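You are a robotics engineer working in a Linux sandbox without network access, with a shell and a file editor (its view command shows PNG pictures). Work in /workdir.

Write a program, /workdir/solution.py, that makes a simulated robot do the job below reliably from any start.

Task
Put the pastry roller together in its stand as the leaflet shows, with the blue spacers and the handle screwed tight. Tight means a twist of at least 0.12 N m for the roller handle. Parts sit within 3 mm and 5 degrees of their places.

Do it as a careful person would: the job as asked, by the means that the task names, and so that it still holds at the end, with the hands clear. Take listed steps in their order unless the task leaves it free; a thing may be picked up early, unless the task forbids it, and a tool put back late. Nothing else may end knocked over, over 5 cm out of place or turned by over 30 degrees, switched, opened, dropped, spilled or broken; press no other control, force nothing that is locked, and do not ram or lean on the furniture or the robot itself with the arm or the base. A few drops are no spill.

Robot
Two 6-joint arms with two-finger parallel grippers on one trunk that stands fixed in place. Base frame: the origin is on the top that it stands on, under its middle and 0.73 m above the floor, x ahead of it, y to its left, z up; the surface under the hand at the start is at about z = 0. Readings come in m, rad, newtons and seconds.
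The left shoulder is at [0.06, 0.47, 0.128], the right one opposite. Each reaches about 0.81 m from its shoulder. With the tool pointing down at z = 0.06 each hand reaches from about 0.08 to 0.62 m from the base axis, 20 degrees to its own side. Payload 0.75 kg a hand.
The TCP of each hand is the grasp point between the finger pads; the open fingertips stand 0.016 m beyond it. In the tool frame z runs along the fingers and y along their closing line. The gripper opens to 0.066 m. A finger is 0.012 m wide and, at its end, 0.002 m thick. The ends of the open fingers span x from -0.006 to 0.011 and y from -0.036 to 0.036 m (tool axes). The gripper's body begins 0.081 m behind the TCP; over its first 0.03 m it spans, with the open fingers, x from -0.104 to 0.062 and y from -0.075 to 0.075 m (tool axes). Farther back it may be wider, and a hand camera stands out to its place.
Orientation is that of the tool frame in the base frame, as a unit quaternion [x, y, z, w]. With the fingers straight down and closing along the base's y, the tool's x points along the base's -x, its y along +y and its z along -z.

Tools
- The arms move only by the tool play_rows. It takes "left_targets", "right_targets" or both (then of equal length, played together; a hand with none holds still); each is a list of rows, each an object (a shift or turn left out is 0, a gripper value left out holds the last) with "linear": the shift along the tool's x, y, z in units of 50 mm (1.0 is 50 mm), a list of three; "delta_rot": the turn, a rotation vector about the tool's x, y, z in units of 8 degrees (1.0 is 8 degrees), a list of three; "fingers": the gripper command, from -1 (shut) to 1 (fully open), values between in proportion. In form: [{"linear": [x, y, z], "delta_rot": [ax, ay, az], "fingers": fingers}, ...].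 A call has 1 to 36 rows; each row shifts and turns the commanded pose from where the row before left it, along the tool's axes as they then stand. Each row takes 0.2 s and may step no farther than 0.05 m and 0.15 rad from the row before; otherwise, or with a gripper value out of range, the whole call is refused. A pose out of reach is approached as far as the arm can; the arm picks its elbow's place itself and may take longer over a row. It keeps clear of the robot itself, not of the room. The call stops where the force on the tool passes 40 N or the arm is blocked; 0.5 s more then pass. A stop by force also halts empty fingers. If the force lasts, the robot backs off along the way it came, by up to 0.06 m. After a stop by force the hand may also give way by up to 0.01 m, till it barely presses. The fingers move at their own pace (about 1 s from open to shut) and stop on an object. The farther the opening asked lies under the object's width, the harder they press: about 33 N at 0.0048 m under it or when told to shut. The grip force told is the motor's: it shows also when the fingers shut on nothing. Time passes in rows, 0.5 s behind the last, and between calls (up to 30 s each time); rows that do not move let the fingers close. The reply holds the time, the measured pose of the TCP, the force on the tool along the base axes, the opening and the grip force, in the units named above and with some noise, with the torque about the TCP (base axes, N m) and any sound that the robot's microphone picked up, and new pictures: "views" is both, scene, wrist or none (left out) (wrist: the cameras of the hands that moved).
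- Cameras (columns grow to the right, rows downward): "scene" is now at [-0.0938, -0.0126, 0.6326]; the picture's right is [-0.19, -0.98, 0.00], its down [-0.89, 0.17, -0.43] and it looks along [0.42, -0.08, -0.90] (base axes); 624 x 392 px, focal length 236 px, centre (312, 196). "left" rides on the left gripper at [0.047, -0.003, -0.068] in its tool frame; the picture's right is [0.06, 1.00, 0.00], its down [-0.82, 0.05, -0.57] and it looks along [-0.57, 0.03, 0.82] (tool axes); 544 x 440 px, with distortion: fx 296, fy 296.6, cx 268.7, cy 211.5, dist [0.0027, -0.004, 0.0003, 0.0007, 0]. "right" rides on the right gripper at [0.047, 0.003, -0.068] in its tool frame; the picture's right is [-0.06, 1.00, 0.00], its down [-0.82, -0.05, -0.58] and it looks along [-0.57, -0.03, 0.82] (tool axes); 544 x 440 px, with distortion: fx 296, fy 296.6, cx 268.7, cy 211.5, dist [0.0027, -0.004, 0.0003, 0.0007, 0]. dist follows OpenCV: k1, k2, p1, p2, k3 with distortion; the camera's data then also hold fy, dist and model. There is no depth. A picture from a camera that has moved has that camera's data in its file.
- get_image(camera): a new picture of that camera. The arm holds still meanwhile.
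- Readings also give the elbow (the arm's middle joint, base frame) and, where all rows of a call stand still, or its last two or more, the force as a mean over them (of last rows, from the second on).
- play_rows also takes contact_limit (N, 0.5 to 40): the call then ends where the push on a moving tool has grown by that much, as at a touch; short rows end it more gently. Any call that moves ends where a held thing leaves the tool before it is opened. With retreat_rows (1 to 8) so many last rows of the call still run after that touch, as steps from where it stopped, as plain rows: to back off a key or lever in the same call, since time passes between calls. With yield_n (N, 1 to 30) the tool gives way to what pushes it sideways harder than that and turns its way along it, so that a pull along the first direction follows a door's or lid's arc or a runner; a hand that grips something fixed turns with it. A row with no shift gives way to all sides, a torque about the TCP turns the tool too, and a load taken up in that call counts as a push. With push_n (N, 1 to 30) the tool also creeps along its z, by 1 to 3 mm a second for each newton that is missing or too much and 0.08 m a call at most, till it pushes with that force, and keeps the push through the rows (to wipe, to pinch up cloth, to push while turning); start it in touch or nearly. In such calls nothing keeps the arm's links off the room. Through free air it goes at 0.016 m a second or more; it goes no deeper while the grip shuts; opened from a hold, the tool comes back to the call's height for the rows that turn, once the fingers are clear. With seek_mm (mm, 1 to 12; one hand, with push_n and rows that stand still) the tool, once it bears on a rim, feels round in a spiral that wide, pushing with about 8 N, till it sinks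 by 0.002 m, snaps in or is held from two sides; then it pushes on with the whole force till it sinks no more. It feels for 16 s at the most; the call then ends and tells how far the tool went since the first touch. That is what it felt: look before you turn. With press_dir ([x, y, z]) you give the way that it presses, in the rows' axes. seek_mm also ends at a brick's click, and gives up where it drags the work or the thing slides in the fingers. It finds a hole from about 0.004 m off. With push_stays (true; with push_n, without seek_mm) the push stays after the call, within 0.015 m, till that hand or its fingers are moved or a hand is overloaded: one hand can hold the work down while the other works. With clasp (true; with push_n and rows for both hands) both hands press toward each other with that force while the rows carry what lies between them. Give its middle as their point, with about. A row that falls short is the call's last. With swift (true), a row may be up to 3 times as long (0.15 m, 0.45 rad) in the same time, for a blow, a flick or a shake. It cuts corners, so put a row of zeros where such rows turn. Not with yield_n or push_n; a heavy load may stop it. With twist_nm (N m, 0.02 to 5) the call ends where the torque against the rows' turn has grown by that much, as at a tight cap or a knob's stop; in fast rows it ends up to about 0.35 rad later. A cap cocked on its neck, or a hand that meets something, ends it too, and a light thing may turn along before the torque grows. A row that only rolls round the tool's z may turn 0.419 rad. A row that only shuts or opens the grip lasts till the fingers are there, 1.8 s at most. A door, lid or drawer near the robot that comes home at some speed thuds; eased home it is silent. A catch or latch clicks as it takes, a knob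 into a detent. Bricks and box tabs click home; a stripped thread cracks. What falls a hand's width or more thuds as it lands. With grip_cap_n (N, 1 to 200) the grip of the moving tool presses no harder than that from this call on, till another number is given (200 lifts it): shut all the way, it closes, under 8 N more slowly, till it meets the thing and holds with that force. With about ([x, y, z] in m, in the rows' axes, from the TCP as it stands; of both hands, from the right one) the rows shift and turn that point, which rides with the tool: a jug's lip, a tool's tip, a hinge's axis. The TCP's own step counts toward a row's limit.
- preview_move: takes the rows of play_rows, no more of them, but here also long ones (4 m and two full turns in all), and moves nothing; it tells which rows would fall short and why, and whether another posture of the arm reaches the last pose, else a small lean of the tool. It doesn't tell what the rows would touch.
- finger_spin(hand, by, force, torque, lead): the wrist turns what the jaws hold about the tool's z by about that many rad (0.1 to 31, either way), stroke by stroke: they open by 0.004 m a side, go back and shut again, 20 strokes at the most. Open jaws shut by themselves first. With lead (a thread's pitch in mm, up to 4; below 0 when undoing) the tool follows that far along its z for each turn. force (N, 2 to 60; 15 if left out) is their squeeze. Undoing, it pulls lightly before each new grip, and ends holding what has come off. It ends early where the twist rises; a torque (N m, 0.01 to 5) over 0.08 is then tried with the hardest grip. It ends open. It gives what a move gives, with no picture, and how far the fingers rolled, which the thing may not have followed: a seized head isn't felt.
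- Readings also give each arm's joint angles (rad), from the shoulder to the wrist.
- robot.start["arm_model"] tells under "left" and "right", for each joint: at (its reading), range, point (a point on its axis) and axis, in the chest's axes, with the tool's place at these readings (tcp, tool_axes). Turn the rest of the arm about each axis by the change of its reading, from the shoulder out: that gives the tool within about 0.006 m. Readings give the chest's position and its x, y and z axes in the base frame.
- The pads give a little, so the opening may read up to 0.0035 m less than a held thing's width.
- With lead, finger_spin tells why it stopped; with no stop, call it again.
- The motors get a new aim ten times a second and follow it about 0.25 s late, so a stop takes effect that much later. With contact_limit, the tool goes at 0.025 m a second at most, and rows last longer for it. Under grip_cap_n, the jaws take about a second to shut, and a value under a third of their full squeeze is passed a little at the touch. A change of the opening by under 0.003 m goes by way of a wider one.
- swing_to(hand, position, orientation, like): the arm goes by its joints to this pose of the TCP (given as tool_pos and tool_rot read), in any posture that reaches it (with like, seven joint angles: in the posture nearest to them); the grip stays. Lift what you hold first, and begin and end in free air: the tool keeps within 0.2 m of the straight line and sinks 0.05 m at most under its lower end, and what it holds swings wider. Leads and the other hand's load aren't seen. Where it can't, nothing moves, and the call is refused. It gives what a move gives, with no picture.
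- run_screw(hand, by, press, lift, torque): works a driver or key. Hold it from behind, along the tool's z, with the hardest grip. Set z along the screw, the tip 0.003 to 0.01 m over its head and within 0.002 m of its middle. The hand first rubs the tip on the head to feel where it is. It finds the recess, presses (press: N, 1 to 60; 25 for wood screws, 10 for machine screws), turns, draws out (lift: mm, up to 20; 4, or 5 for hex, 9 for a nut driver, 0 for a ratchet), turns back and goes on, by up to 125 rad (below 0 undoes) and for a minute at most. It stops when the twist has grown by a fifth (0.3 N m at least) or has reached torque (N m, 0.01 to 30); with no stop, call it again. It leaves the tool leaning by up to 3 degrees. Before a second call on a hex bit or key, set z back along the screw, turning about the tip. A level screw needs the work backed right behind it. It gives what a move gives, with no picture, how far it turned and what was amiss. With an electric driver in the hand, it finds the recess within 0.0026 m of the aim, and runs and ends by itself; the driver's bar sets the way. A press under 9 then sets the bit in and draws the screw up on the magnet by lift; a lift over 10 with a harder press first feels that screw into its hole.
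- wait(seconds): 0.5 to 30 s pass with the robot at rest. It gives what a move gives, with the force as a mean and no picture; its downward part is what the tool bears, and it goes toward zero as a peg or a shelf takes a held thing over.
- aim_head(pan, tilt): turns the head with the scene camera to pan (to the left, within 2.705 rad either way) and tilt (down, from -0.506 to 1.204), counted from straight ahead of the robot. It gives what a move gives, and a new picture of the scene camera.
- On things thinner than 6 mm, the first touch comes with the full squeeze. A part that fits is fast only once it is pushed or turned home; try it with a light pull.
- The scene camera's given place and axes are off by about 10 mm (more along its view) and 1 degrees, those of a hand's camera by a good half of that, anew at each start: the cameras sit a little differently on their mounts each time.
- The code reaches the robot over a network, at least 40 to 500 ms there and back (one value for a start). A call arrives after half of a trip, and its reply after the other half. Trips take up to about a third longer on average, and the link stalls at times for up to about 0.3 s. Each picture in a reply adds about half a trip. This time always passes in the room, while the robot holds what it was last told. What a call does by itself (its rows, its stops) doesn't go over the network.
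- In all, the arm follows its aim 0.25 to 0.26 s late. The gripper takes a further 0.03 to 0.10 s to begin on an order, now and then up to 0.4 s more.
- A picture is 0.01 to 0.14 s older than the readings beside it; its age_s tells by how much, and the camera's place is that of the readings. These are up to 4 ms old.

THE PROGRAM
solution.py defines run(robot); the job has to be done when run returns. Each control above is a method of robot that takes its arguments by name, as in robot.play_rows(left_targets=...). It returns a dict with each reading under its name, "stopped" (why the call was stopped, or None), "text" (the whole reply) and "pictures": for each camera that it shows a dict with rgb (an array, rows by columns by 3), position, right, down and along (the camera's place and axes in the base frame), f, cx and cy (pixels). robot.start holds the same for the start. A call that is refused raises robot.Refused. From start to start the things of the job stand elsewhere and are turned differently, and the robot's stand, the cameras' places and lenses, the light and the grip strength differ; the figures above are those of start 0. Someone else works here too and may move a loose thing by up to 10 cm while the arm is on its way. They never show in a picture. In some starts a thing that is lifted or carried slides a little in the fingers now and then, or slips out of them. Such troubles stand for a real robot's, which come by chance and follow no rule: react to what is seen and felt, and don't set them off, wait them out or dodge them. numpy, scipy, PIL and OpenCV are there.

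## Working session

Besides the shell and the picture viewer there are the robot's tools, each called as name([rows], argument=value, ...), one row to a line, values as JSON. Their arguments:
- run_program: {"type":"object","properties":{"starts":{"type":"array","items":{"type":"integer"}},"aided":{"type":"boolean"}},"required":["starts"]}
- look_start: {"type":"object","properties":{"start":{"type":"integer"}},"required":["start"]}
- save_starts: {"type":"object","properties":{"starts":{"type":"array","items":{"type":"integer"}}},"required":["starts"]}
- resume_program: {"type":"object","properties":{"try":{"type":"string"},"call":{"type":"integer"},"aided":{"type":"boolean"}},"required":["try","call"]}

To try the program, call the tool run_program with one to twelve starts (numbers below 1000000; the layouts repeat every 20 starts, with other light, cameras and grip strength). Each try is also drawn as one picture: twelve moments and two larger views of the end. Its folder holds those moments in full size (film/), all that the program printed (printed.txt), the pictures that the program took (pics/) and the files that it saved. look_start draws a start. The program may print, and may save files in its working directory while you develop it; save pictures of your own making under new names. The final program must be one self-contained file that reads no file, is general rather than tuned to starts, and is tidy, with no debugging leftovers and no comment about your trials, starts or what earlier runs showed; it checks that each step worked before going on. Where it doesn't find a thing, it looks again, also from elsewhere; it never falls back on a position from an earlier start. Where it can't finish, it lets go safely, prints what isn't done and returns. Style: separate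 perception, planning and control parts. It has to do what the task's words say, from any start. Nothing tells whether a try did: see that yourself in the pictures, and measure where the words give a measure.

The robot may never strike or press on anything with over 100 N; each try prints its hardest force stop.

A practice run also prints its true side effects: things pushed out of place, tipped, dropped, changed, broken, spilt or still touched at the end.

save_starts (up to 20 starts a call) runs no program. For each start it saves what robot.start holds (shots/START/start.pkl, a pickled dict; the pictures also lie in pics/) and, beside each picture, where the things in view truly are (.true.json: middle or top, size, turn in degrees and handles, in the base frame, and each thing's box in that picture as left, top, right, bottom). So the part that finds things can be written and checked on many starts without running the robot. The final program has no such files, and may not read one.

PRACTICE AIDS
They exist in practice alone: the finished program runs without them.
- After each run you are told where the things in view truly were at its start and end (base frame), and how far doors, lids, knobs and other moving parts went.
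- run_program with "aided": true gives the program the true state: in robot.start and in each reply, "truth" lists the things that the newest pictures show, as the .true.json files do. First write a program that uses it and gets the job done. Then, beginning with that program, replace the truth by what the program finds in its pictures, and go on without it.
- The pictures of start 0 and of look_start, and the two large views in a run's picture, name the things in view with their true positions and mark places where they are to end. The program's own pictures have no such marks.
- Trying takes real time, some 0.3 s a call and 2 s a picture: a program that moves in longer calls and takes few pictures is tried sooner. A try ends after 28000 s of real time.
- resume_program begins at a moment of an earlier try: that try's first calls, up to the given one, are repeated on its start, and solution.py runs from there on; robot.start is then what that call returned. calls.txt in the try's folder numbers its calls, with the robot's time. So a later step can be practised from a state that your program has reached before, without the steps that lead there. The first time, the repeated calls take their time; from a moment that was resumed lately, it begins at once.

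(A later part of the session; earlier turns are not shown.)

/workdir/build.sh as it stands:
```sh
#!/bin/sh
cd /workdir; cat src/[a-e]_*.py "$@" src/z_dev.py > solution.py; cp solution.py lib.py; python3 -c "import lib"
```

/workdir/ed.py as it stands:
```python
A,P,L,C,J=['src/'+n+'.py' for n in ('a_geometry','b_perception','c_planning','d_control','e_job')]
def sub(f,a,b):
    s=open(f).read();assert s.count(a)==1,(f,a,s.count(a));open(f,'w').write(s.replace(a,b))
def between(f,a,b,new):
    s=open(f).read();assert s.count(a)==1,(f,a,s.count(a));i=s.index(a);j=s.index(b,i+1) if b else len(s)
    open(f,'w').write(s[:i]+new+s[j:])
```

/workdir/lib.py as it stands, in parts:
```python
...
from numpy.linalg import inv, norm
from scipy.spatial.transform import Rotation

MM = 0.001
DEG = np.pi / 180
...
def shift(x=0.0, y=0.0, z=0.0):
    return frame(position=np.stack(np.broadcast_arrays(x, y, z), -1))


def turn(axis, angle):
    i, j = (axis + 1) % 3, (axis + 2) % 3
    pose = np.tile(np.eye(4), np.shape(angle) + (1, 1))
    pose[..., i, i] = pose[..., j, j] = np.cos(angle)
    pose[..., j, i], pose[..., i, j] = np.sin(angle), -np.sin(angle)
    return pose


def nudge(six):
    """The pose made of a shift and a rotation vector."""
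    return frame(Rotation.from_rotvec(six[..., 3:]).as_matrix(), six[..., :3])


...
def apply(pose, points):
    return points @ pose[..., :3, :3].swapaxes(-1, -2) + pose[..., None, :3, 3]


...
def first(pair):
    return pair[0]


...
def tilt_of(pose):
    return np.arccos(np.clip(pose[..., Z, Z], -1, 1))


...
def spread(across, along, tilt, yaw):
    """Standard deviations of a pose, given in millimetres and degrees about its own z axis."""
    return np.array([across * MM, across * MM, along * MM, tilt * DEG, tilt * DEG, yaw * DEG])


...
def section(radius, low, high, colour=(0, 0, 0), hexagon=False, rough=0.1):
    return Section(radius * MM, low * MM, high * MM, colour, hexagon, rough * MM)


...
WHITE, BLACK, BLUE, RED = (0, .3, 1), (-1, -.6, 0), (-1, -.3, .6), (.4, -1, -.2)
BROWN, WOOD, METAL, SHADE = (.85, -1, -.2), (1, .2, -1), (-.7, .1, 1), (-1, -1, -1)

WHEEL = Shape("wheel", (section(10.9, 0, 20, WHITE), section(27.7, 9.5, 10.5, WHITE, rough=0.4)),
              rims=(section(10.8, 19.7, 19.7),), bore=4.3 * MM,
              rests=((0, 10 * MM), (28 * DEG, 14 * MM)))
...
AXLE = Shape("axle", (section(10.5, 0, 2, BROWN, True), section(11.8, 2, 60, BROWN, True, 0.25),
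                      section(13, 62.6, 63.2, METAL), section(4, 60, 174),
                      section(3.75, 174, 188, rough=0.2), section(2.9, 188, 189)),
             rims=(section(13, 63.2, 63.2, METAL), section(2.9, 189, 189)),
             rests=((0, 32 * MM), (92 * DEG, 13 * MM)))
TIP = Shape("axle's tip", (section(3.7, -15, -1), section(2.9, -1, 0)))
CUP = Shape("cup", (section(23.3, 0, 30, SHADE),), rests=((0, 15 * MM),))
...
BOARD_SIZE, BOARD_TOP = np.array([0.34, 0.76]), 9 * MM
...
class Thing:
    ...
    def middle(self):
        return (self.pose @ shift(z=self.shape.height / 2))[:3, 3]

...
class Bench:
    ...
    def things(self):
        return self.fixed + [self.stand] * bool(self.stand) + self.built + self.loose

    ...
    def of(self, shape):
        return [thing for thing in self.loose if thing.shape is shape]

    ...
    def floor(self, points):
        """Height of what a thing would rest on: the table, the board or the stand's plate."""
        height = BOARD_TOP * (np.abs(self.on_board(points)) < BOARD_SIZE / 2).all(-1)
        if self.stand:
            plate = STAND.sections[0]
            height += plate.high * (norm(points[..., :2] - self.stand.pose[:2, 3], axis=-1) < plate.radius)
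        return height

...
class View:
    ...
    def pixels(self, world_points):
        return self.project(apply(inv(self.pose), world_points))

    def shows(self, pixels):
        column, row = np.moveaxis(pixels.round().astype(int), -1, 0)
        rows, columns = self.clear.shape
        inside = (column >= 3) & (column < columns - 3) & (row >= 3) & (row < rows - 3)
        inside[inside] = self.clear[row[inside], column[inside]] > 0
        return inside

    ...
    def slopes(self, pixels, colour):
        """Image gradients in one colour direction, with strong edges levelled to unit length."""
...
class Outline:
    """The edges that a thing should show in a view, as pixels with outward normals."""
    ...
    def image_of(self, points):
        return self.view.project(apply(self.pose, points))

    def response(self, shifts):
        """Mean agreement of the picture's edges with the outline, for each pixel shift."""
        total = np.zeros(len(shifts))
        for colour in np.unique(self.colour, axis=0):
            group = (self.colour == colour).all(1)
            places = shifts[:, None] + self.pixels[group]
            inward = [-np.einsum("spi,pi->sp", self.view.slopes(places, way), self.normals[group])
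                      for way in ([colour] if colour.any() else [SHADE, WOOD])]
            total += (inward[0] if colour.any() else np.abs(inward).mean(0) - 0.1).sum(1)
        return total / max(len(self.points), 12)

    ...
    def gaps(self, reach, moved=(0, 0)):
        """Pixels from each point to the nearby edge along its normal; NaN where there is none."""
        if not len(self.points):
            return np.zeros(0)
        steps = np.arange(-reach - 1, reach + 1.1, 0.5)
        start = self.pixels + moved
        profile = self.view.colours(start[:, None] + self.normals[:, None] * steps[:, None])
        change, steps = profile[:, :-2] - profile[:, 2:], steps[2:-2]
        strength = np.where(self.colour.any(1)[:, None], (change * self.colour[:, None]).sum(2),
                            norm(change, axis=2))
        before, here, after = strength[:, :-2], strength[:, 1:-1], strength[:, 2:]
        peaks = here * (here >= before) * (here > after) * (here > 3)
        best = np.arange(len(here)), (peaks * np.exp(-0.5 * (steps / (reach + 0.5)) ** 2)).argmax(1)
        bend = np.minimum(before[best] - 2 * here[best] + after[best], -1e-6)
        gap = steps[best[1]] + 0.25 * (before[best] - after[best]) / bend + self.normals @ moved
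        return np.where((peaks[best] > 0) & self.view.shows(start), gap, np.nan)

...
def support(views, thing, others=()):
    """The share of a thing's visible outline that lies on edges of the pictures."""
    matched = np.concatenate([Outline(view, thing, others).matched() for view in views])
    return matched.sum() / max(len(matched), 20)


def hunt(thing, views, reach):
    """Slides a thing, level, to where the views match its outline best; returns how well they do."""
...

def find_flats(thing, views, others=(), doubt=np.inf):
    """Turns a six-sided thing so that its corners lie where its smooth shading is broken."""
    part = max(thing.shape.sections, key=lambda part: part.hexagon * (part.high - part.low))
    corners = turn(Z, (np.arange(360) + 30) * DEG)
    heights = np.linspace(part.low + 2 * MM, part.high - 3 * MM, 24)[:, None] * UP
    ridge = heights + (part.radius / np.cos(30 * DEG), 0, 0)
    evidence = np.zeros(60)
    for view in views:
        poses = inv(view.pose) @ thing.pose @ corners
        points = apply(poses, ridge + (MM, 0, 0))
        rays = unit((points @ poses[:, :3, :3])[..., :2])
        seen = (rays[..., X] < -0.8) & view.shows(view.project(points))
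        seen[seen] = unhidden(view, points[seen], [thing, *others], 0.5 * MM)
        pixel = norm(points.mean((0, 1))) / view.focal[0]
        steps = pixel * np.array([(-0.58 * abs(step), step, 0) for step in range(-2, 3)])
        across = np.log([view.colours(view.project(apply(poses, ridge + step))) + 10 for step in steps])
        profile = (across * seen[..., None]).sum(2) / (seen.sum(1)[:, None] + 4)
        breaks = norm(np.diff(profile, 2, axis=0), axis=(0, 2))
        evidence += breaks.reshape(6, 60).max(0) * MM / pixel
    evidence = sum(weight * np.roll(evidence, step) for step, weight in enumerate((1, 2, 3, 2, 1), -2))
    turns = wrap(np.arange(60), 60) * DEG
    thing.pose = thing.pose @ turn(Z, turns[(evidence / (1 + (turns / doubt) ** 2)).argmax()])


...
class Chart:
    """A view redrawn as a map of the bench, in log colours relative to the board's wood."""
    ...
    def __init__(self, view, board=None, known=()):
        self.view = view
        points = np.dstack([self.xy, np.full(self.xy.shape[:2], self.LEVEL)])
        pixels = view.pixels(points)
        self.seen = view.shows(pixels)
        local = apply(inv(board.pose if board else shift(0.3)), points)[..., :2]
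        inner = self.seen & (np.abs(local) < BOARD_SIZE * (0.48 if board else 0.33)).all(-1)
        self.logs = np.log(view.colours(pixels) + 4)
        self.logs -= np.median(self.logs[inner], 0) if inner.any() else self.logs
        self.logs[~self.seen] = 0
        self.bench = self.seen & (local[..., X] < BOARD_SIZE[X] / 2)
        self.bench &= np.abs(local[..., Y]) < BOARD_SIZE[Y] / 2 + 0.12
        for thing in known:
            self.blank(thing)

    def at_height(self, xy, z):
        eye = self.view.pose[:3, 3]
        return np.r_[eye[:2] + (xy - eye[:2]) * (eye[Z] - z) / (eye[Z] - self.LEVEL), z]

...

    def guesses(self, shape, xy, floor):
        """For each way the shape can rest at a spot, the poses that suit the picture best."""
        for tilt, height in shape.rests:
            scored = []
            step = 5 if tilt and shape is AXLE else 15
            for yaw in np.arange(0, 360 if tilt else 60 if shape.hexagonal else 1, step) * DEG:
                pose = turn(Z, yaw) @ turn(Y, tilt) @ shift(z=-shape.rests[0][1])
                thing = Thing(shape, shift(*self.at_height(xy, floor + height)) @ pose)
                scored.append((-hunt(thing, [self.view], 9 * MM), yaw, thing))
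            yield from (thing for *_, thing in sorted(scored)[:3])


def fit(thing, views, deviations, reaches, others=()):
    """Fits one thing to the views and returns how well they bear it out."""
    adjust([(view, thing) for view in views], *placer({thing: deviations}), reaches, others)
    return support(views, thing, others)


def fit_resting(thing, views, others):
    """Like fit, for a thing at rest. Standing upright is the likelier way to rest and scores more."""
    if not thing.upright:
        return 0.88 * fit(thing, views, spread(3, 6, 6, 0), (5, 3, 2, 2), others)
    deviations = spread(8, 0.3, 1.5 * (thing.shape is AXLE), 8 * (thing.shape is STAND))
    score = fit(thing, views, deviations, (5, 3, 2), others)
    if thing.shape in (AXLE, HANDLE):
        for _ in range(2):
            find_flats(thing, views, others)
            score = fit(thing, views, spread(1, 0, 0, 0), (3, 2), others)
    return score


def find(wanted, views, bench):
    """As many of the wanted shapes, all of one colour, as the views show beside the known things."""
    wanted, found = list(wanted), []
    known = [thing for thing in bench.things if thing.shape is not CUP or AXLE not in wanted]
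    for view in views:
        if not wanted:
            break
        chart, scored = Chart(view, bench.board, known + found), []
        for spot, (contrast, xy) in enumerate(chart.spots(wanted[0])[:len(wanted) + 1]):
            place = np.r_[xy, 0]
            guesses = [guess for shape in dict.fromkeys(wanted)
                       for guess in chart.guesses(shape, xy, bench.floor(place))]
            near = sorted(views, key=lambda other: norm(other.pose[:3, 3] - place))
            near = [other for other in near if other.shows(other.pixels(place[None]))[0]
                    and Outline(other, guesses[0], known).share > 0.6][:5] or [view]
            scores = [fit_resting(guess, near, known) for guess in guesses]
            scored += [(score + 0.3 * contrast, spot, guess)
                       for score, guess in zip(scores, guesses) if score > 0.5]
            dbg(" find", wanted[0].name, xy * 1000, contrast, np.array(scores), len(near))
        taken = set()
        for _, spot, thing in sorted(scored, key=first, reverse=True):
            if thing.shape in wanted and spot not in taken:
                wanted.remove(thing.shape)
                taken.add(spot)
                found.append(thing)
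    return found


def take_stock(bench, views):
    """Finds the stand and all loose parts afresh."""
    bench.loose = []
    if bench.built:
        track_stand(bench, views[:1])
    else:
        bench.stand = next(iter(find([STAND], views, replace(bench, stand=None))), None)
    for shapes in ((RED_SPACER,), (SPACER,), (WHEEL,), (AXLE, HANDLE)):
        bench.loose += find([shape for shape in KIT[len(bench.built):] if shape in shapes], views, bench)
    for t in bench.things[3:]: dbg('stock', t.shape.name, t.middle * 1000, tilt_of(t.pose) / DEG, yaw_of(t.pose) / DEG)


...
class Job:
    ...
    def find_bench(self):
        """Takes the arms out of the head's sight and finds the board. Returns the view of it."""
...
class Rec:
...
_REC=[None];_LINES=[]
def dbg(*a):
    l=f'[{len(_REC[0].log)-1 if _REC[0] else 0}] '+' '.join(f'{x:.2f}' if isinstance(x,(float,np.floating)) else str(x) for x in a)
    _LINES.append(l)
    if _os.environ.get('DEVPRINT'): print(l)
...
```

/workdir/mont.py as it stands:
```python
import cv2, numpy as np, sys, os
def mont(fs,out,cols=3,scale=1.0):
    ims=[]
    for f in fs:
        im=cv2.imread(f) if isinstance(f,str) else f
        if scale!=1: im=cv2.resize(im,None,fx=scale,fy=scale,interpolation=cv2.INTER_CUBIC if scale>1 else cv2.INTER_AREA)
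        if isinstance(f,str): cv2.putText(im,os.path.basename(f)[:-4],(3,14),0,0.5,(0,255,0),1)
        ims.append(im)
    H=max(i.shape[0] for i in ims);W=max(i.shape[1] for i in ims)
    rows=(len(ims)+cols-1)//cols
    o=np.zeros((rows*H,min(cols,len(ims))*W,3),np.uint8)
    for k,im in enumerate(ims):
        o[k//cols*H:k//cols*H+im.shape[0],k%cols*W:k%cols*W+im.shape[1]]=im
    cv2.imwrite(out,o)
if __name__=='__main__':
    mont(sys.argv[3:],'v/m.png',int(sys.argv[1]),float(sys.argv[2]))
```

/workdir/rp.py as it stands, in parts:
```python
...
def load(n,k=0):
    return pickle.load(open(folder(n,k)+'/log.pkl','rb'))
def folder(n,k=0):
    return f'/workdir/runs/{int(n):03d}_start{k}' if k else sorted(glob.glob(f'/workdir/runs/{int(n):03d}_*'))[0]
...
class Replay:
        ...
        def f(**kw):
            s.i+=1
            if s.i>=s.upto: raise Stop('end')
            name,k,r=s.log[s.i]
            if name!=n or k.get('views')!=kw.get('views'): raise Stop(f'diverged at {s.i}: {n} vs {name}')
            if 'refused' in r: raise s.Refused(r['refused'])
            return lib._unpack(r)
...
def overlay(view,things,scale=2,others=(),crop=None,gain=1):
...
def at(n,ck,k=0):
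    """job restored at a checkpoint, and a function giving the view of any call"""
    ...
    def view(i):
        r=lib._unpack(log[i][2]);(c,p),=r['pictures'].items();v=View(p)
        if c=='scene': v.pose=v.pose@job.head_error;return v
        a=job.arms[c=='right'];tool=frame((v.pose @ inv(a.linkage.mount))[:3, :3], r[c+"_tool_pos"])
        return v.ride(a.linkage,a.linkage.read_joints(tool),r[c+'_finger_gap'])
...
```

View /workdir/v/m.png

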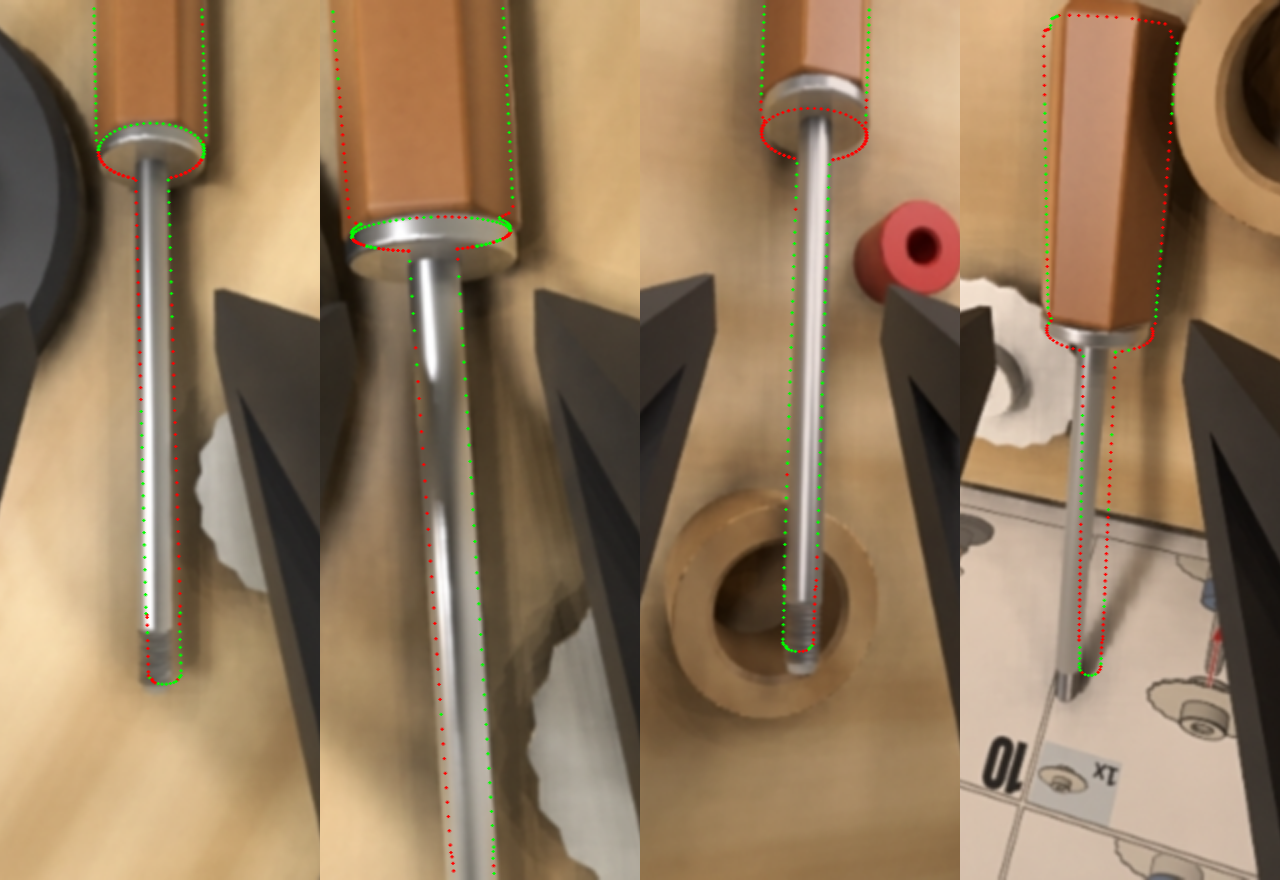

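```bash
cd /workdir && for f in runs/01[0-9]_*/dbg.txt runs/020_*/dbg.txt; do python3 - "$f" <<'E'
import sys
L=open(sys.argv[1]).read().split('\n');last=''
out=[]
for l in L:
    if '] fetch' in l: last=' '.join(l.split()[2:4])
    if 'left the tool' in l and 'STOPPED' in l: out.append(l.split()[0]+last)
print(sys.argv[1].split('/')[1],out,end='; ')
E
done
```

```text
010_start6 []; 011_start6 []; 012_start6 []; 013_start6 []; 014_start6 ['[383]', '[385]', '[388]', '[404]']; 015_start6 []; 016_start6 ['[407]']; 017_start6 []; 018_start20 []; 018_start21 []; 018_start22 []; 019_start24 []; 019_start29 []; 019_start30 ['[57]axle left']; 019_start33 []; 019_start34 ['[184]wheel right']; 019_start39 []; 020_start43 []; 020_start45 []; 020_start47 []; 020_start48 []; 020_start50 []; 020_start51 []; 020_start52 []; 020_start53 []; 020_start55 []; 020_start59 []; 
```

```bash
cd /workdir && cat o22.py | head -40; cat > o25.py <<'E'
from rp import *
ims=[]
def ck(s): return min(int(f.split('_')[-1][:-4]) for f in glob.glob(folder(21,s)+'/ck_*'))
for s in (58,70,73,62):
    job,view,log=at(21,ck(s),s);b=job.bench
    h=[i for i in range(len(log)) if log[i][0]=='aim_head'][3]
    v=view(h);c=Chart(v,b.board)
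    im=np.clip(np.exp(c.logs)*[200,170,120],0,255).astype(np.uint8)[...,::-1].copy()
    e=cv2.Canny(c.bench.astype(np.uint8)*255,50,100)>0;im[e]=(0,255,0)
    ims.append(im[::-1,::-1].copy())
mont(ims,'v/m.png',2,0.9)
E
python3 o25.py
```

```text
import os;os.environ['DEVPRINT']=''
from rp import *
import time
S={s.name:s for s in (AXLE,HANDLE,WHEEL,SPACER)}
sc={}
for f in sorted(glob.glob('v/loads_*.pkl')):
    n,k=map(int,f[8:-4].split('_'));ck=min(int(f.split('_')[-1][:-4]) for f in glob.glob(folder(n,k)+'/ck_*.pkl'))
    job,view,log=at(n,ck,k);last=None
    for c,name,pose in pickle.load(open(f,'rb')):
        if not last or last.shape.name!=name: last=Thing(S[name],pose)
        v=view(c);t0=time.time()
        try: find_load(last,v)
        except Setback as e: pass
        w=Thing(last.shape,v.pose@v.linkage.jaws@last.pose)
        T=min([t for t in log[c][2]['truth'] if name in t['name']],key=lambda t:norm(t['centre']-w.middle),default=None)
        line=lib._LINES[-1];s=float(line.split()[2]);sc.setdefault(name,[]).append(s)
        if T and (s<.65 or time.time()-t0>.25 or abs(T['tilt']-tilt_of(w.pose)/DEG)>3.5): print(k,c,name,line[line.index('load')+5:-10],'dz %.1f tilt %.0f/%d %.1fs'%((w.middle[2]-T['centre'][2])*1000,tilt_of(w.pose)/DEG,T['tilt'],time.time()-t0))
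print({k:round(np.mean(v),3) for k,v in sc.items()})
```

View /workdir/v/m.png

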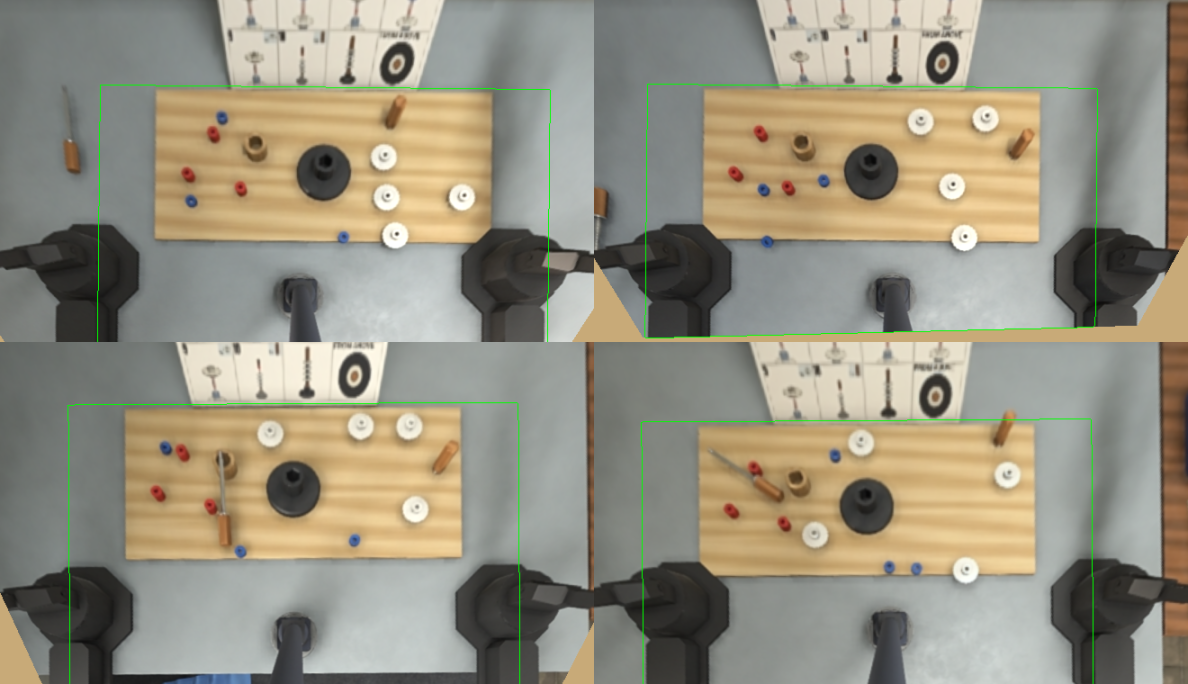

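```bash
cd /workdir && python3 o22.py | tail -12 | cut -c1-150 && python3 - <<'E'
from ed import *
sub(A,"""BROWN, WOOD, METAL, SHADE = (.85, -1, -.2), (1, .2, -1), (-.7, .1, 1), (-1, -1, -1)
""","""BROWN, WOOD, METAL, SHADE = (.85, -1, -.2), (1, .2, -1), (-.7, .1, 1), (-1, -1, -1)
GLINT = (1, 1, 1)  # for shiny things, whose edges show as any change of hue rather than of brightness
""")
sub(A,"""section(13, 62.6, 63.2, METAL), section(4, 60, 174),""","""section(13, 60.2, 63.2, METAL), section(4, 60, 174, GLINT, rough=0.3),""")
sub(A,"rests=((0, 32 * MM), (92 * DEG, 13 * MM)))","rests=((0, 32 * MM), (92 * DEG, 13 * MM), (76 * DEG, 19 * MM), (104 * DEG, 42 * MM)))")
sub(P,'''        """Mean agreement of the picture's edges with the outline, for each pixel shift."""
        total = np.zeros(len(shifts))
        for colour in np.unique(self.colour, axis=0):
            group = (self.colour == colour).all(1)
            places = shifts[:, None] + self.pixels[group]
            inward = [-np.einsum("spi,pi->sp", self.view.slopes(places, way), self.normals[group])
                      for way in ([colour] if colour.any() else [SHADE, WOOD])]
            total += (inward[0] if colour.any() else np.abs(inward).mean(0) - 0.1).sum(1)
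''','''        """Mean agreement of the picture's edges with the outline, for each way its pixels shift."""
        total, places = np.zeros(len(shifts)), shifts.reshape(len(shifts), -1, 2) + self.pixels
        for colour in np.unique(self.colour, axis=0):
            group, signed = (self.colour == colour).all(1), colour.any() and colour.min() <= 0
            ways = [colour] if signed else [WOOD] if colour.any() else [SHADE, WOOD]
            inward = [-np.einsum("spi,pi->sp", self.view.slopes(places[:, group], way), self.normals[group])
                      for way in ways]
            total += (inward[0] if signed else np.abs(inward).mean(0) - 0.1).sum(1)
''')
sub(P,'''        strength = np.where(self.colour.any(1)[:, None], (change * self.colour[:, None]).sum(2),
                            norm(change, axis=2))
''','''        strength = np.where(self.colour.any(1)[:, None], (change * self.colour[:, None]).sum(2),
                            norm(change, axis=2))
        shiny = self.colour.min(1) > 0
        strength[shiny] = norm(change[shiny] - 0.8 * change[shiny].mean(2, keepdims=True), axis=2)
''')
sub(P,'''def find_flats(''','''def grope(thing, views):
    """Shifts and swivels a long thing by turns, ever less, to where the views match it best."""
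    draws = np.random.default_rng(0).normal(size=(1500, 6))
    draws[0] = 0
    pivot = shift(z=thing.shape.rests[0][1])
    for size, deviations in product((1, 0.6, 0.25), (spread(6, 6, 0, 0), spread(0, 0, 8, 0))):
        moves = pivot @ nudge(size * deviations * draws) @ inv(pivot)
        score = -0.004 * size * (draws[:, deviations > 0] ** 2).sum(1)
        for view in views:
            outline = Outline(view, thing, whole=True)
            if len(outline.points):
                shifts = outline.image_of(apply(moves, outline.points)) - outline.pixels
                score += outline.response(shifts) / len(views)
        thing.pose = thing.pose @ moves[score.argmax()]


def find_flats(''')
sub(P,'''    if not thing.upright:
        return 0.88 * fit(thing, views, spread(3, 6, 6, 0), (5, 3, 2, 2), others)
''','''    if not thing.upright and thing.shape is AXLE:
        grope(thing, views)
        find_flats(thing, views, others)
        return fit(thing, views, spread(2, 2, 2, 0), (3, 2, 2), others)
    if not thing.upright:
        return 0.88 * fit(thing, views, spread(3, 6, 6, 0), (5, 3, 2, 2), others)
''')
sub(P,'''        self.bench = self.seen & (local[..., X] < BOARD_SIZE[X] / 2)
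        self.bench &= np.abs(local[..., Y]) < BOARD_SIZE[Y] / 2 + 0.12
''','''        behind, aside = local[..., X] - BOARD_SIZE[X] / 2, np.abs(local[..., Y])
        leaflet = (behind > 0) & (aside < 0.24 + 0.5 * behind)
        self.bench = self.seen & ~leaflet & (aside < BOARD_SIZE[Y] / 2 + 0.23)
''')
E
./build.sh; python3 o22.py | tail -12 | cut -c1-150; nproc; free -g | head -2
cat > o26.py <<'E'
import os;os.environ['DEVPRINT']=''
from rp import *
import time
def ck(s): return min(int(f.split('_')[-1][:-4]) for f in glob.glob(folder(21,s)+'/ck_*'))
s=int(sys.argv[1]);job,view,log=at(21,ck(s),s);b=job.bench
H=[i for i in range(len(log)) if log[i][0]=='aim_head'];h=H[-2]
pics=[i for i in range(h,H[-1]) if log[i][2].get('pictures')]
T=[t for t in log[h][2]['truth'] if 'axle' in t['name']][0]
out=''
for views in ([view(h)],[view(i) for i in pics]):
    n=len(lib._LINES);t=time.time();take_stock(b,views)
    out+=f'{s} views {len(views)} {time.time()-t:.0f}s {b.complete} {len(b.loose)} '+str([((a.middle-T['centre'])*1000,round(tilt_of(a.pose)/DEG),T['tilt']) for a in b.of(AXLE)])+'\n'
    out+=''.join(l[10:].replace('0.','.')+'\n' for l in lib._LINES[n:] if 'find axle' in l or 'find handle' in l)[:500]
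print(out)
E
for s in 58 61 73 75 62; do OMP_NUM_THREADS=1 python3 o26.py $s > v/o$s.txt 2>&1 & done; wait; cat v/o58.txt v/o61.txt v/o73.txt v/o75.txt v/o62.txt
```

```text
45 402 handle 0.61 [  0.38   0.23 -18.41  -0.82  -0.36   0.24] dz -0.6 tilt 1/0 0.4s
47 311 handle 0.64 [-0.01  0.2  -0.54 -0.54 -0.02  1.41] dz 0.3 tilt 1/0 0.0s
53 111 blue spacer 0.58 [-0.13 -0.07  0.65  0.41  1.47  0.01] dz -0.6 tilt 1/1 0.0s
55 61 axle 0.77 [  1.45  -3.6  -23.71  -0.76   0.19  -8.37 dz -2.1 tilt 2/0 0.4s
55 63 axle 0.66 [-18.78  23.56   5.17  10.84  11.52 -14.31 dz -0.9 tilt 18/18 1.4s
55 65 axle 0.59 [-21.06  17.56   4.06   8.72   7.84   8.49 dz 1.4 tilt 14/23 2.0s
59 269 handle 0.59 [ 1.24  0.86  0.56 -0.69  1.57  0.32] dz 0.1 tilt 4/4 0.0s
{'wheel': np.float64(0.816), 'blue spacer': np.float64(0.828), 'handle': np.float64(0.795), 'axle': np.float64(0.784)}
45 402 handle 0.61 [  0.38   0.23 -18.41  -0.82  -0.36   0.24] dz -0.6 tilt 1/0 0.4s
47 311 handle 0.64 [-0.01  0.2  -0.54 -0.54 -0.02  1.41] dz 0.3 tilt 1/0 0.1s
52 70 axle 0.63 [-0.86 -1.03 -0.12 -0.71  0.63 -4.45 dz 3.7 tilt 3/4 0.1s
53 111 blue spacer 0.58 [-0.13 -0.07  0.65  0.41  1.47  0.01] dz -0.6 tilt 1/1 0.0s
55 61 axle 0.77 [  1.05  -3.14 -22.98  -0.82   0.16  -9.32 dz -1.4 tilt 2/0 0.5s
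55 63 axle 0.56 [-17.7   21.76   3.49  10.35  11.02 -12.77 dz -1.5 tilt 17/18 1.6s
55 65 axle 0.60 [-23.79  20.28   5.29  10.36   9.78   4.76 dz 1.1 tilt 15/23 1.9s
59 269 handle 0.59 [ 1.24  0.86  0.56 -0.69  1.57  0.32] dz 0.1 tilt 4/4 0.0s
{'wheel': np.float64(0.816), 'blue spacer': np.float64(0.828), 'handle': np.float64(0.795), 'axle': np.float64(0.776)}
2
               total        used        free      shared  buff/cache   available
Mem:               3           0           3           0           0           3
58 views 1 35s True 12 [(array([  0.84, -13.47,   2.98]), 90, 89)]
 axle [ 408. -22.] .64 [.39 .43 .4  .4  .38 .46 .62 .36 .35 .4  .39 .35 .76 .75 .75 .55 .55 .64] 1
 axle [312. 50.] .59 [.13 .14 .13 .43 .57 .43 .62 .62 .58 .45 .59 .21 .29 .29 .29 .63 .62 .4 ] 1
 axle [344.  88.] .45 [.23 .21 .18 .34 .39 .36 .46 .38 .47 .33 .32 .32 .33 .31 .5  .41 .49 .41] 1
58 views 9 119s True 12 [(array([ 3.72, -9.97, -1.1 ]), 90, 89)]
 axle [ 408. -22.] .64 [.31 .28 .26 .17 .15 .21 .25 .14 .17 .19 .14 .14 .74 .74 .75 .06 .1  .22] 5
 axle [312. 50.] .59 [.14 .13 .16 .4  .63 .43 .62 .62 .6  .11 .28 .24 .14 .15 .16 .64 .65 .52] 2
 axle [344.  88.] .45 [.16 .19 .1  .1  .17 .15 .18 .1  .17 .15 .09 .15 .24 .24 .15 .22 .24 .21] 5

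61 views 1 28s False 11 []
 axle [ 454. -152.] .68 [.48 .47 .49 .47 .43 .47 .46 .36 .54 .46 .46 .48 .63 .63 .63 .52 .46 .55] 1
 axle [374. 114.] .42 [.32 .31 .27 .33 .2  .33 .35 .38 .38 .24 .36 .13 .46 .54 .54 .52 .56 .27] 1
61 views 9 146s True 12 [(array([-5.41, -2.54, -1.15]), 79, 78)]
 axle [ 454. -152.] .68 [.22 .26 .27 .1  .1  .3  .3  .11 .32 .21 .2  .16 .7  .71 .71 .17 .17 .15] 5
 axle [374. 114.] .42 [.09 .13 .15 .11 .1  .12 .1  .11 .12 .11 .14 .1  .18 .13 .15 .38 .25 .41] 5
 axle [384. 114.] .44 [.18 .21 .2  .28 .3  .29 .6  .6  .59 .5  .31 .32] 5

73 views 1 36s True 12 [(array([0.84, 4.83, 7.48]), 81, 82)]
 axle [248. 156.] .56 [.29 .3  .29 .81 .82 .79 .8  .81 .8  .76 .67 .73 .42 .38 .38 .63 .67 .65] 1
 axle [ 392. -324.] .56 [.25 .25 .28 .39 .37 .4  .41 .34 .37 .33 .47 .28 .8  .78 .78 .59 .41 .62] 1
 axle [396. 154.] .35 [.29 .26 .28 .38 .39 .47 .55 .53 .52 .34 .5  .4  .3  .29 .39 .38 .33 .45] 1
73 views 9 140s True 12 [(array([2.16, 6.18, 1.04]), 82, 82)]
 axle [248. 156.] .56 [.11 .1  .11 .66 .67 .66 .66 .67 .66 .47 .52 .48 .15 .14 .15 .7  .69 .7 ] 5
 axle [ 392. -324.] .56 [.3  .3  .31 .27 .21 .23 .25 .22 .25 .29 .3  .18 .76 .76 .76 .25 .15 .29] 3
 axle [396. 154.] .35 [.18 .13 .13 .21 .21 .32 .25 .25 .25 .08 .23 .33 .23 .24 .23 .22 .1  .28] 5

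75 views 1 34s True 12 [(array([-7.03, 16.15,  7.97]), 68, 109)]
 axle [ 41. -264.] .61 [.07 .09 .09 .46 .54 .58 .33 .35 .38 .29 .33 .28 .83 .85 .83 .76 .67 .55] 1
 axle [312.  8.] .56 [.3  .28 .28 .49 .44 .48 .59 .57 .63 .57 .58 .59 .56 .55 .57 .51 .54 .33] 1
 axle [344. 162.] .45 [.32 .27 .32 .44 .45 .16 .43 .36 .32 .39 .37 .43 .31 .44 .31 .36 .38 .29] 1
75 views 9 135s True 12 [(array([-2.1 , 11.14, -1.3 ]), 109, 109)]
 axle [ 41. -264.] .61 [.13 .17 .14 .3  .28 .28 .26 .16 .25 .28 .25 .26 .82 .81 .81 .37 .27 .31] 3
 axle [312.  8.] .56 [.12 .16 .15 .43 .16 .46 .14 .14 .13 .85 .83 .85 .4  .39 .39 .02 .03 .  ] 5
 axle [344. 162.] .45 [.14 .14 .13 .19 .13 .06 .14 .21 .14 .17 .18 .17 .14 .18 .16 .1  .22 .1 ] 5

62 views 1 30s True 12 [(array([ -5.88, -10.77,  25.31]), 98, 89)]
 axle [ 446. -242.] .60 [.23 .17 .25 .41 .47 .4  .48 .47 .46 .5  .51 .51 .73 .71 .73 .78 .65 .39] 1
 axle [324. 268.] .54 [.4  .37 .39 .81 .77 .79 .79 .76 .76 .76 .82 .84 .35 .31 .32 .68 .71 .33] 1
 axle [364. 206.] .38 [.28 .28 .28 .36 .39 .3  .39 .42 .42 .3  .28 .34 .56 .63 .63 .32 .29 .19] 1
62 views 9 116s True 12 [(array([14.09,  4.7 ,  0.08]), 89, 89)]
 axle [ 446. -242.] .60 [.24 .2  .24 .37 .36 .41 .36 .38 .4  .39 .42 .39 .68 .71 .72 .44 .33 .37] 2
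 axle [322. 268.] .54 [.25 .25 .25 .7  .72 .69 .69 .71 .71 .33 .33 .42 .17 .18 .14 .66 .68 .16] 5
 axle [364. 206.] .38 [.13 .13 .13 .11 .23 .11 .24 .12 .25 .13 .08 .16 .2  .2  .21 .34 .27 .13] 5
```

```bash
cd /workdir && python3 - <<'E'
from ed import *
between(P,"    def guesses(","def fit(thing",'''    def guesses(self, shape, rest, xy, floor):
        """The poses of a shape that rests in this way at a spot, those that suit the picture first."""
        (tilt, height), scored = rest, []
        for yaw in np.arange(0, 360 if tilt else 60 if shape.hexagonal else 1, 10 if tilt else 15) * DEG:
            pose = turn(Z, yaw) @ turn(Y, tilt) @ shift(z=-shape.rests[0][1])
            thing = Thing(shape, shift(*self.at_height(xy, floor + height)) @ pose)
            scored.append((-hunt(thing, [self.view], 9 * MM), thing))
        return [thing for _, thing in sorted(scored, key=first)]


''')
between(P,"def find(wanted","def take_stock",'''def likeliest(shape, rests, xy, chart, views, bench, known):
    """Score and pose of the shape at a spot of the chart, as the nearest views bear it out best."""
    place = np.r_[xy, 0]
    guesses = [guess for rest in rests
               for guess in chart.guesses(shape, rest, xy, bench.floor(place))[:2 if rest in TUMBLES else 3]]
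    near = sorted(views, key=lambda view: norm(view.pose[:3, 3] - place))
    near = [view for view in near if view.shows(view.pixels(place[None]))[0]
            and Outline(view, guesses[0], known).share > 0.6][:5] or [chart.view]
    scores = [fit_resting(guess, near, known) for guess in guesses]
    dbg(" find", shape.name, xy * 1000, np.array(scores), len(near))
    return max(zip(scores, guesses), key=first)


def find(wanted, views, bench):
    """As many of the wanted shapes, all of one colour, as the views show beside the known things."""
    wanted, found = list(wanted), []
    known = [thing for thing in bench.things if thing.shape is not CUP or AXLE not in wanted]
    for view in views:
        if not wanted:
            break
        chart = Chart(view, bench.board, known + found)
        spots, scene = chart.spots(wanted[0])[:len(wanted) + 1], (chart, views, bench, known)
        fits = {shape: [likeliest(shape, shape.rests, xy, *scene) for _, xy in spots]
                for shape in dict.fromkeys(wanted)}
        if AXLE in fits and all(score < 0.55 for score, _ in fits[AXLE]):
            fits[AXLE] = [max(upright, likeliest(AXLE, TUMBLES, xy, *scene), key=first)
                          for upright, (_, xy) in zip(fits[AXLE], spots)]
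        merit = np.array([[(score + 0.3 * contrast) * (score > 0.5)
                           for (score, _), (contrast, _) in zip(fits[shape], spots)] for shape in wanted])
        pairs = zip(*linear_sum_assignment(merit, maximize=True))
        for thing in [fits[wanted[i]][spot][1] for i, spot in pairs if merit[i, spot]]:
            wanted.remove(thing.shape)
            found.append(thing)
    return found


''')
sub(A,"from scipy.spatial","from scipy.optimize import linear_sum_assignment\nfrom scipy.spatial")
sub(A,"""rests=((0, 32 * MM), (92 * DEG, 13 * MM), (76 * DEG, 19 * MM), (104 * DEG, 42 * MM)))
""","""rests=((0, 32 * MM),))
# A fallen axle lies flat, or with its rod or its grip on something else.
TUMBLES = ((92 * DEG, 13 * MM), (76 * DEG, 19 * MM), (104 * DEG, 42 * MM))
""")
sub(P,"return fit(thing, views, spread(2, 2, 2, 0), (3, 2, 2), others)","return 0.95 * fit(thing, views, spread(2, 2, 2, 0), (3, 2, 2), others)")
E
./build.sh
cat > o27.py <<'E'
"""survey regression: first head view, and replay of whole survey + first axle steps"""
import os;os.environ['DEVPRINT']='';os.environ['OFFLINE']='1'
from rp import *
import time
for a in sys.argv[1:]:
    n,s=map(int,a.split(':'));log=load(n,s);R=Replay(log);rec=lib._REC[0]=lib.Rec(R);job=Job(rec);t=time.time();k=len(lib._LINES)
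    v=job.find_bench();take_stock(job.bench,[v]);b=job.bench
    T=log[R.i][2]['truth']
    err=max(min([norm(t['centre']-x.middle) for t in T if x.shape.name in t['name']],default=1) for x in b.loose)
    print(s,'%.0fs'%(time.time()-t),len(b.loose),'err %.0f'%(err*1000),'tilted',[x.shape.name for x in b.loose if not x.upright],[l[l.index('] [')+2:-2] for l in lib._LINES[k:] if 'find axle' in l])
E
export OMP_NUM_THREADS=1; python3 o27.py 20:43 20:45 20:47 20:48 20:50 20:51 20:52 20:53 20:55 20:59 18:20 18:21 18:22 > v/a.txt & python3 o27.py 19:24 19:29 19:30 19:33 19:34 19:39 21:56 21:57 21:58 21:61 21:62 21:65 21:68 21:70 21:73 21:75 > v/b.txt; wait; cat v/a.txt v/b.txt | sed 's/0\././g' | cut -c1-170
```

```text
43 4s 12 err 18 tilted ['wheel', 'wheel', 'wheel'] ['[.74 .74 .7 ]', '[.23 .26 .23]']
45 4s 12 err 116 tilted ['wheel', 'wheel', 'wheel', 'wheel'] ['[.66 .68 .62]', '[.33 .42 .42]']
47 4s 12 err 24 tilted ['wheel', 'wheel', 'wheel', 'wheel'] ['[.73 .72 .72]', '[.27 .26 .23]']
48 4s 12 err 22 tilted ['wheel', 'wheel', 'handle'] ['[.64 .54 .53]', '[.51 .49 .52]']
50 4s 12 err 18 tilted ['wheel', 'wheel', 'wheel', 'wheel'] ['[.65 .7  .69]', '[.26 .27 .26]']
51 4s 12 err 117 tilted ['wheel', 'wheel'] ['[.67 .68 .65]', '[.23 .2  .35]']
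52 4s 12 err 122 tilted ['wheel'] ['[.71 .72 .66]', '[.24 .23 .23]']
53 4s 12 err 18 tilted ['wheel', 'wheel'] ['[.66 .68 .76]', '[.21 .21 .21]']
55 4s 12 err 15 tilted ['wheel', 'wheel', 'wheel', 'wheel'] ['[.57 .58 .58]', '[.15 .12 .07]']
59 4s 12 err 14 tilted ['wheel', 'wheel', 'wheel', 'handle'] ['[.59 .59 .59]', '[.31 .29 .35]']
20 4s 12 err 49 tilted ['wheel', 'wheel', 'wheel'] ['[.66 .67 .7 ]', '[.42 .4  .39]']
21 4s 12 err 11 tilted ['wheel', 'wheel'] ['[.53 .59 .56]', '[.39 .36 .37]']
22 4s 12 err 18 tilted ['wheel', 'wheel', 'wheel', 'wheel'] ['[.64 .65 .6 ]', '[.39 .34 .4 ]']
24 4s 12 err 34 tilted ['wheel', 'wheel', 'wheel', 'wheel'] ['[.69 .67 .67]', '[.21 .23 .21]']
29 4s 12 err 12 tilted ['wheel', 'wheel', 'wheel'] ['[.6  .65 .65]', '[.24 .25 .21]']
30 4s 12 err 14 tilted ['wheel', 'wheel', 'wheel', 'wheel'] ['[.79 .79 .66]', '[.26 .26 .25]']
33 4s 12 err 16 tilted ['wheel'] ['[.65 .6  .61]', '[.31 .31 .29]']
34 4s 12 err 123 tilted ['wheel', 'wheel', 'wheel', 'wheel'] ['[.65 .64 .67]', '[.47 .43 .47]']
39 4s 12 err 10 tilted ['wheel', 'wheel', 'wheel', 'handle'] ['[.64 .63 .63]', '[.3  .3  .29]']
56 4s 12 err 9 tilted ['wheel', 'wheel', 'wheel', 'wheel'] ['[.64 .65 .53]', '[.1  .25 .39]']
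57 5s 12 err 20 tilted ['wheel', 'wheel', 'wheel', 'wheel'] ['[.66 .7  .71]', '[.26 .23 .27]', '[.08 .07 .07]']
58 5s 12 err 18 tilted ['wheel', 'wheel', 'wheel', 'wheel'] ['[.72 .69 .74]', '[.39 .39 .38]', '[.05 .06 .07]']
61 4s 12 err 16 tilted ['wheel', 'wheel', 'wheel', 'wheel'] ['[.57 .6  .58]', '[.48 .47 .47]']
62 4s 12 err 38 tilted ['wheel', 'wheel', 'handle'] ['[.59 .58 .63]', '[.29 .26 .35]']
65 4s 12 err 131 tilted ['wheel', 'wheel', 'wheel'] ['[.64 .62 .71]', '[.32 .38 .38]']
68 4s 12 err 37 tilted ['wheel', 'wheel', 'wheel', 'wheel', 'handle'] ['[.72 .69 .68]', '[.45 .39 .43]']
70 4s 12 err 18 tilted ['wheel', 'wheel', 'wheel', 'wheel'] ['[.6  .63 .69]', '[.27 .29 .28]']
73 5s 12 err 15 tilted ['wheel', 'wheel', 'wheel'] ['[.75 .67 .69]', '[.23 .26 .1 ]']
75 5s 12 err 24 tilted ['wheel', 'wheel', 'wheel'] ['[.64 .71 .64]', '[.07 .08 .11]']
```

```bash
cd /workdir && cat > o28.py <<'E'
"""head-only stock after calibration vs truth"""
import os;os.environ['DEVPRINT']='';os.environ['OFFLINE']='1'
from rp import *
import time
ims=[]
for a in sys.argv[1:]:
    n,s=map(int,a.split(':'));ck=min(int(f.split('_')[-1][:-4]) for f in glob.glob(folder(n,s)+'/ck_*'))
    job,view,log=at(n,ck,s);b=job.bench;k=len(lib._LINES)
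    h=[i for i in range(len(log)) if log[i][0]=='aim_head'][0];v=view(h)
    W=b.of(WHEEL)
    for w in W: ims.append(overlay(v,[w],6,crop=(*v.pixels(w.middle[None])[0],34,34)))
    take_stock(b,[v])
    print(s,[round(support([v],w),2) for w in W],[round(tilt_of(w.pose)/DEG) for w in b.of(WHEEL)],[l[l.index('] [')+2:-2] for l in lib._LINES[k:] if 'find wheel' in l][:2])
mont(ims[:24],'v/m.png',6)
E
python3 o28.py 20:43 20:45 20:50 20:52 19:30 19:34 | sed 's/np.float64//g'
```

```text
43 [(0.55), (0.56), (0.51), (0.55)] [23, 23, 28, 20] ['[0.55 0.44 0.61 0.51]', '[0.51 0.54 0.57 0.58]']
45 [(0.57), (0.57), (0.55), (0.54)] [24, 22, 34, 0] ['[0.55 0.52 0.56 0.52]', '[0.57 0.52 0.51 0.62]']
50 [(0.52), (0.56), (0.51), (0.5)] [25, 30, 25, 26] ['[0.54 0.69 0.61 0.63]', '[0.56 0.76 0.76 0.76]']
52 [(0.6), (0.57), (0.63), (0.6)] [0, 28, 0, 0] ['[0.6  0.46 0.54 0.59]', '[0.57 0.52 0.59 0.6 ]']
30 [(0.55), (0.55), (0.59), (0.59)] [29, 29, 31, 26] ['[0.59 0.68 0.71 0.71]', '[0.59 0.59 0.6  0.7 ]']
34 [(0.55), (0.53), (0.52), (0.57)] [28, 21, 21, 16] ['[0.55 0.66 0.53 0.57]', '[0.57 0.72 0.68 0.68]']
```

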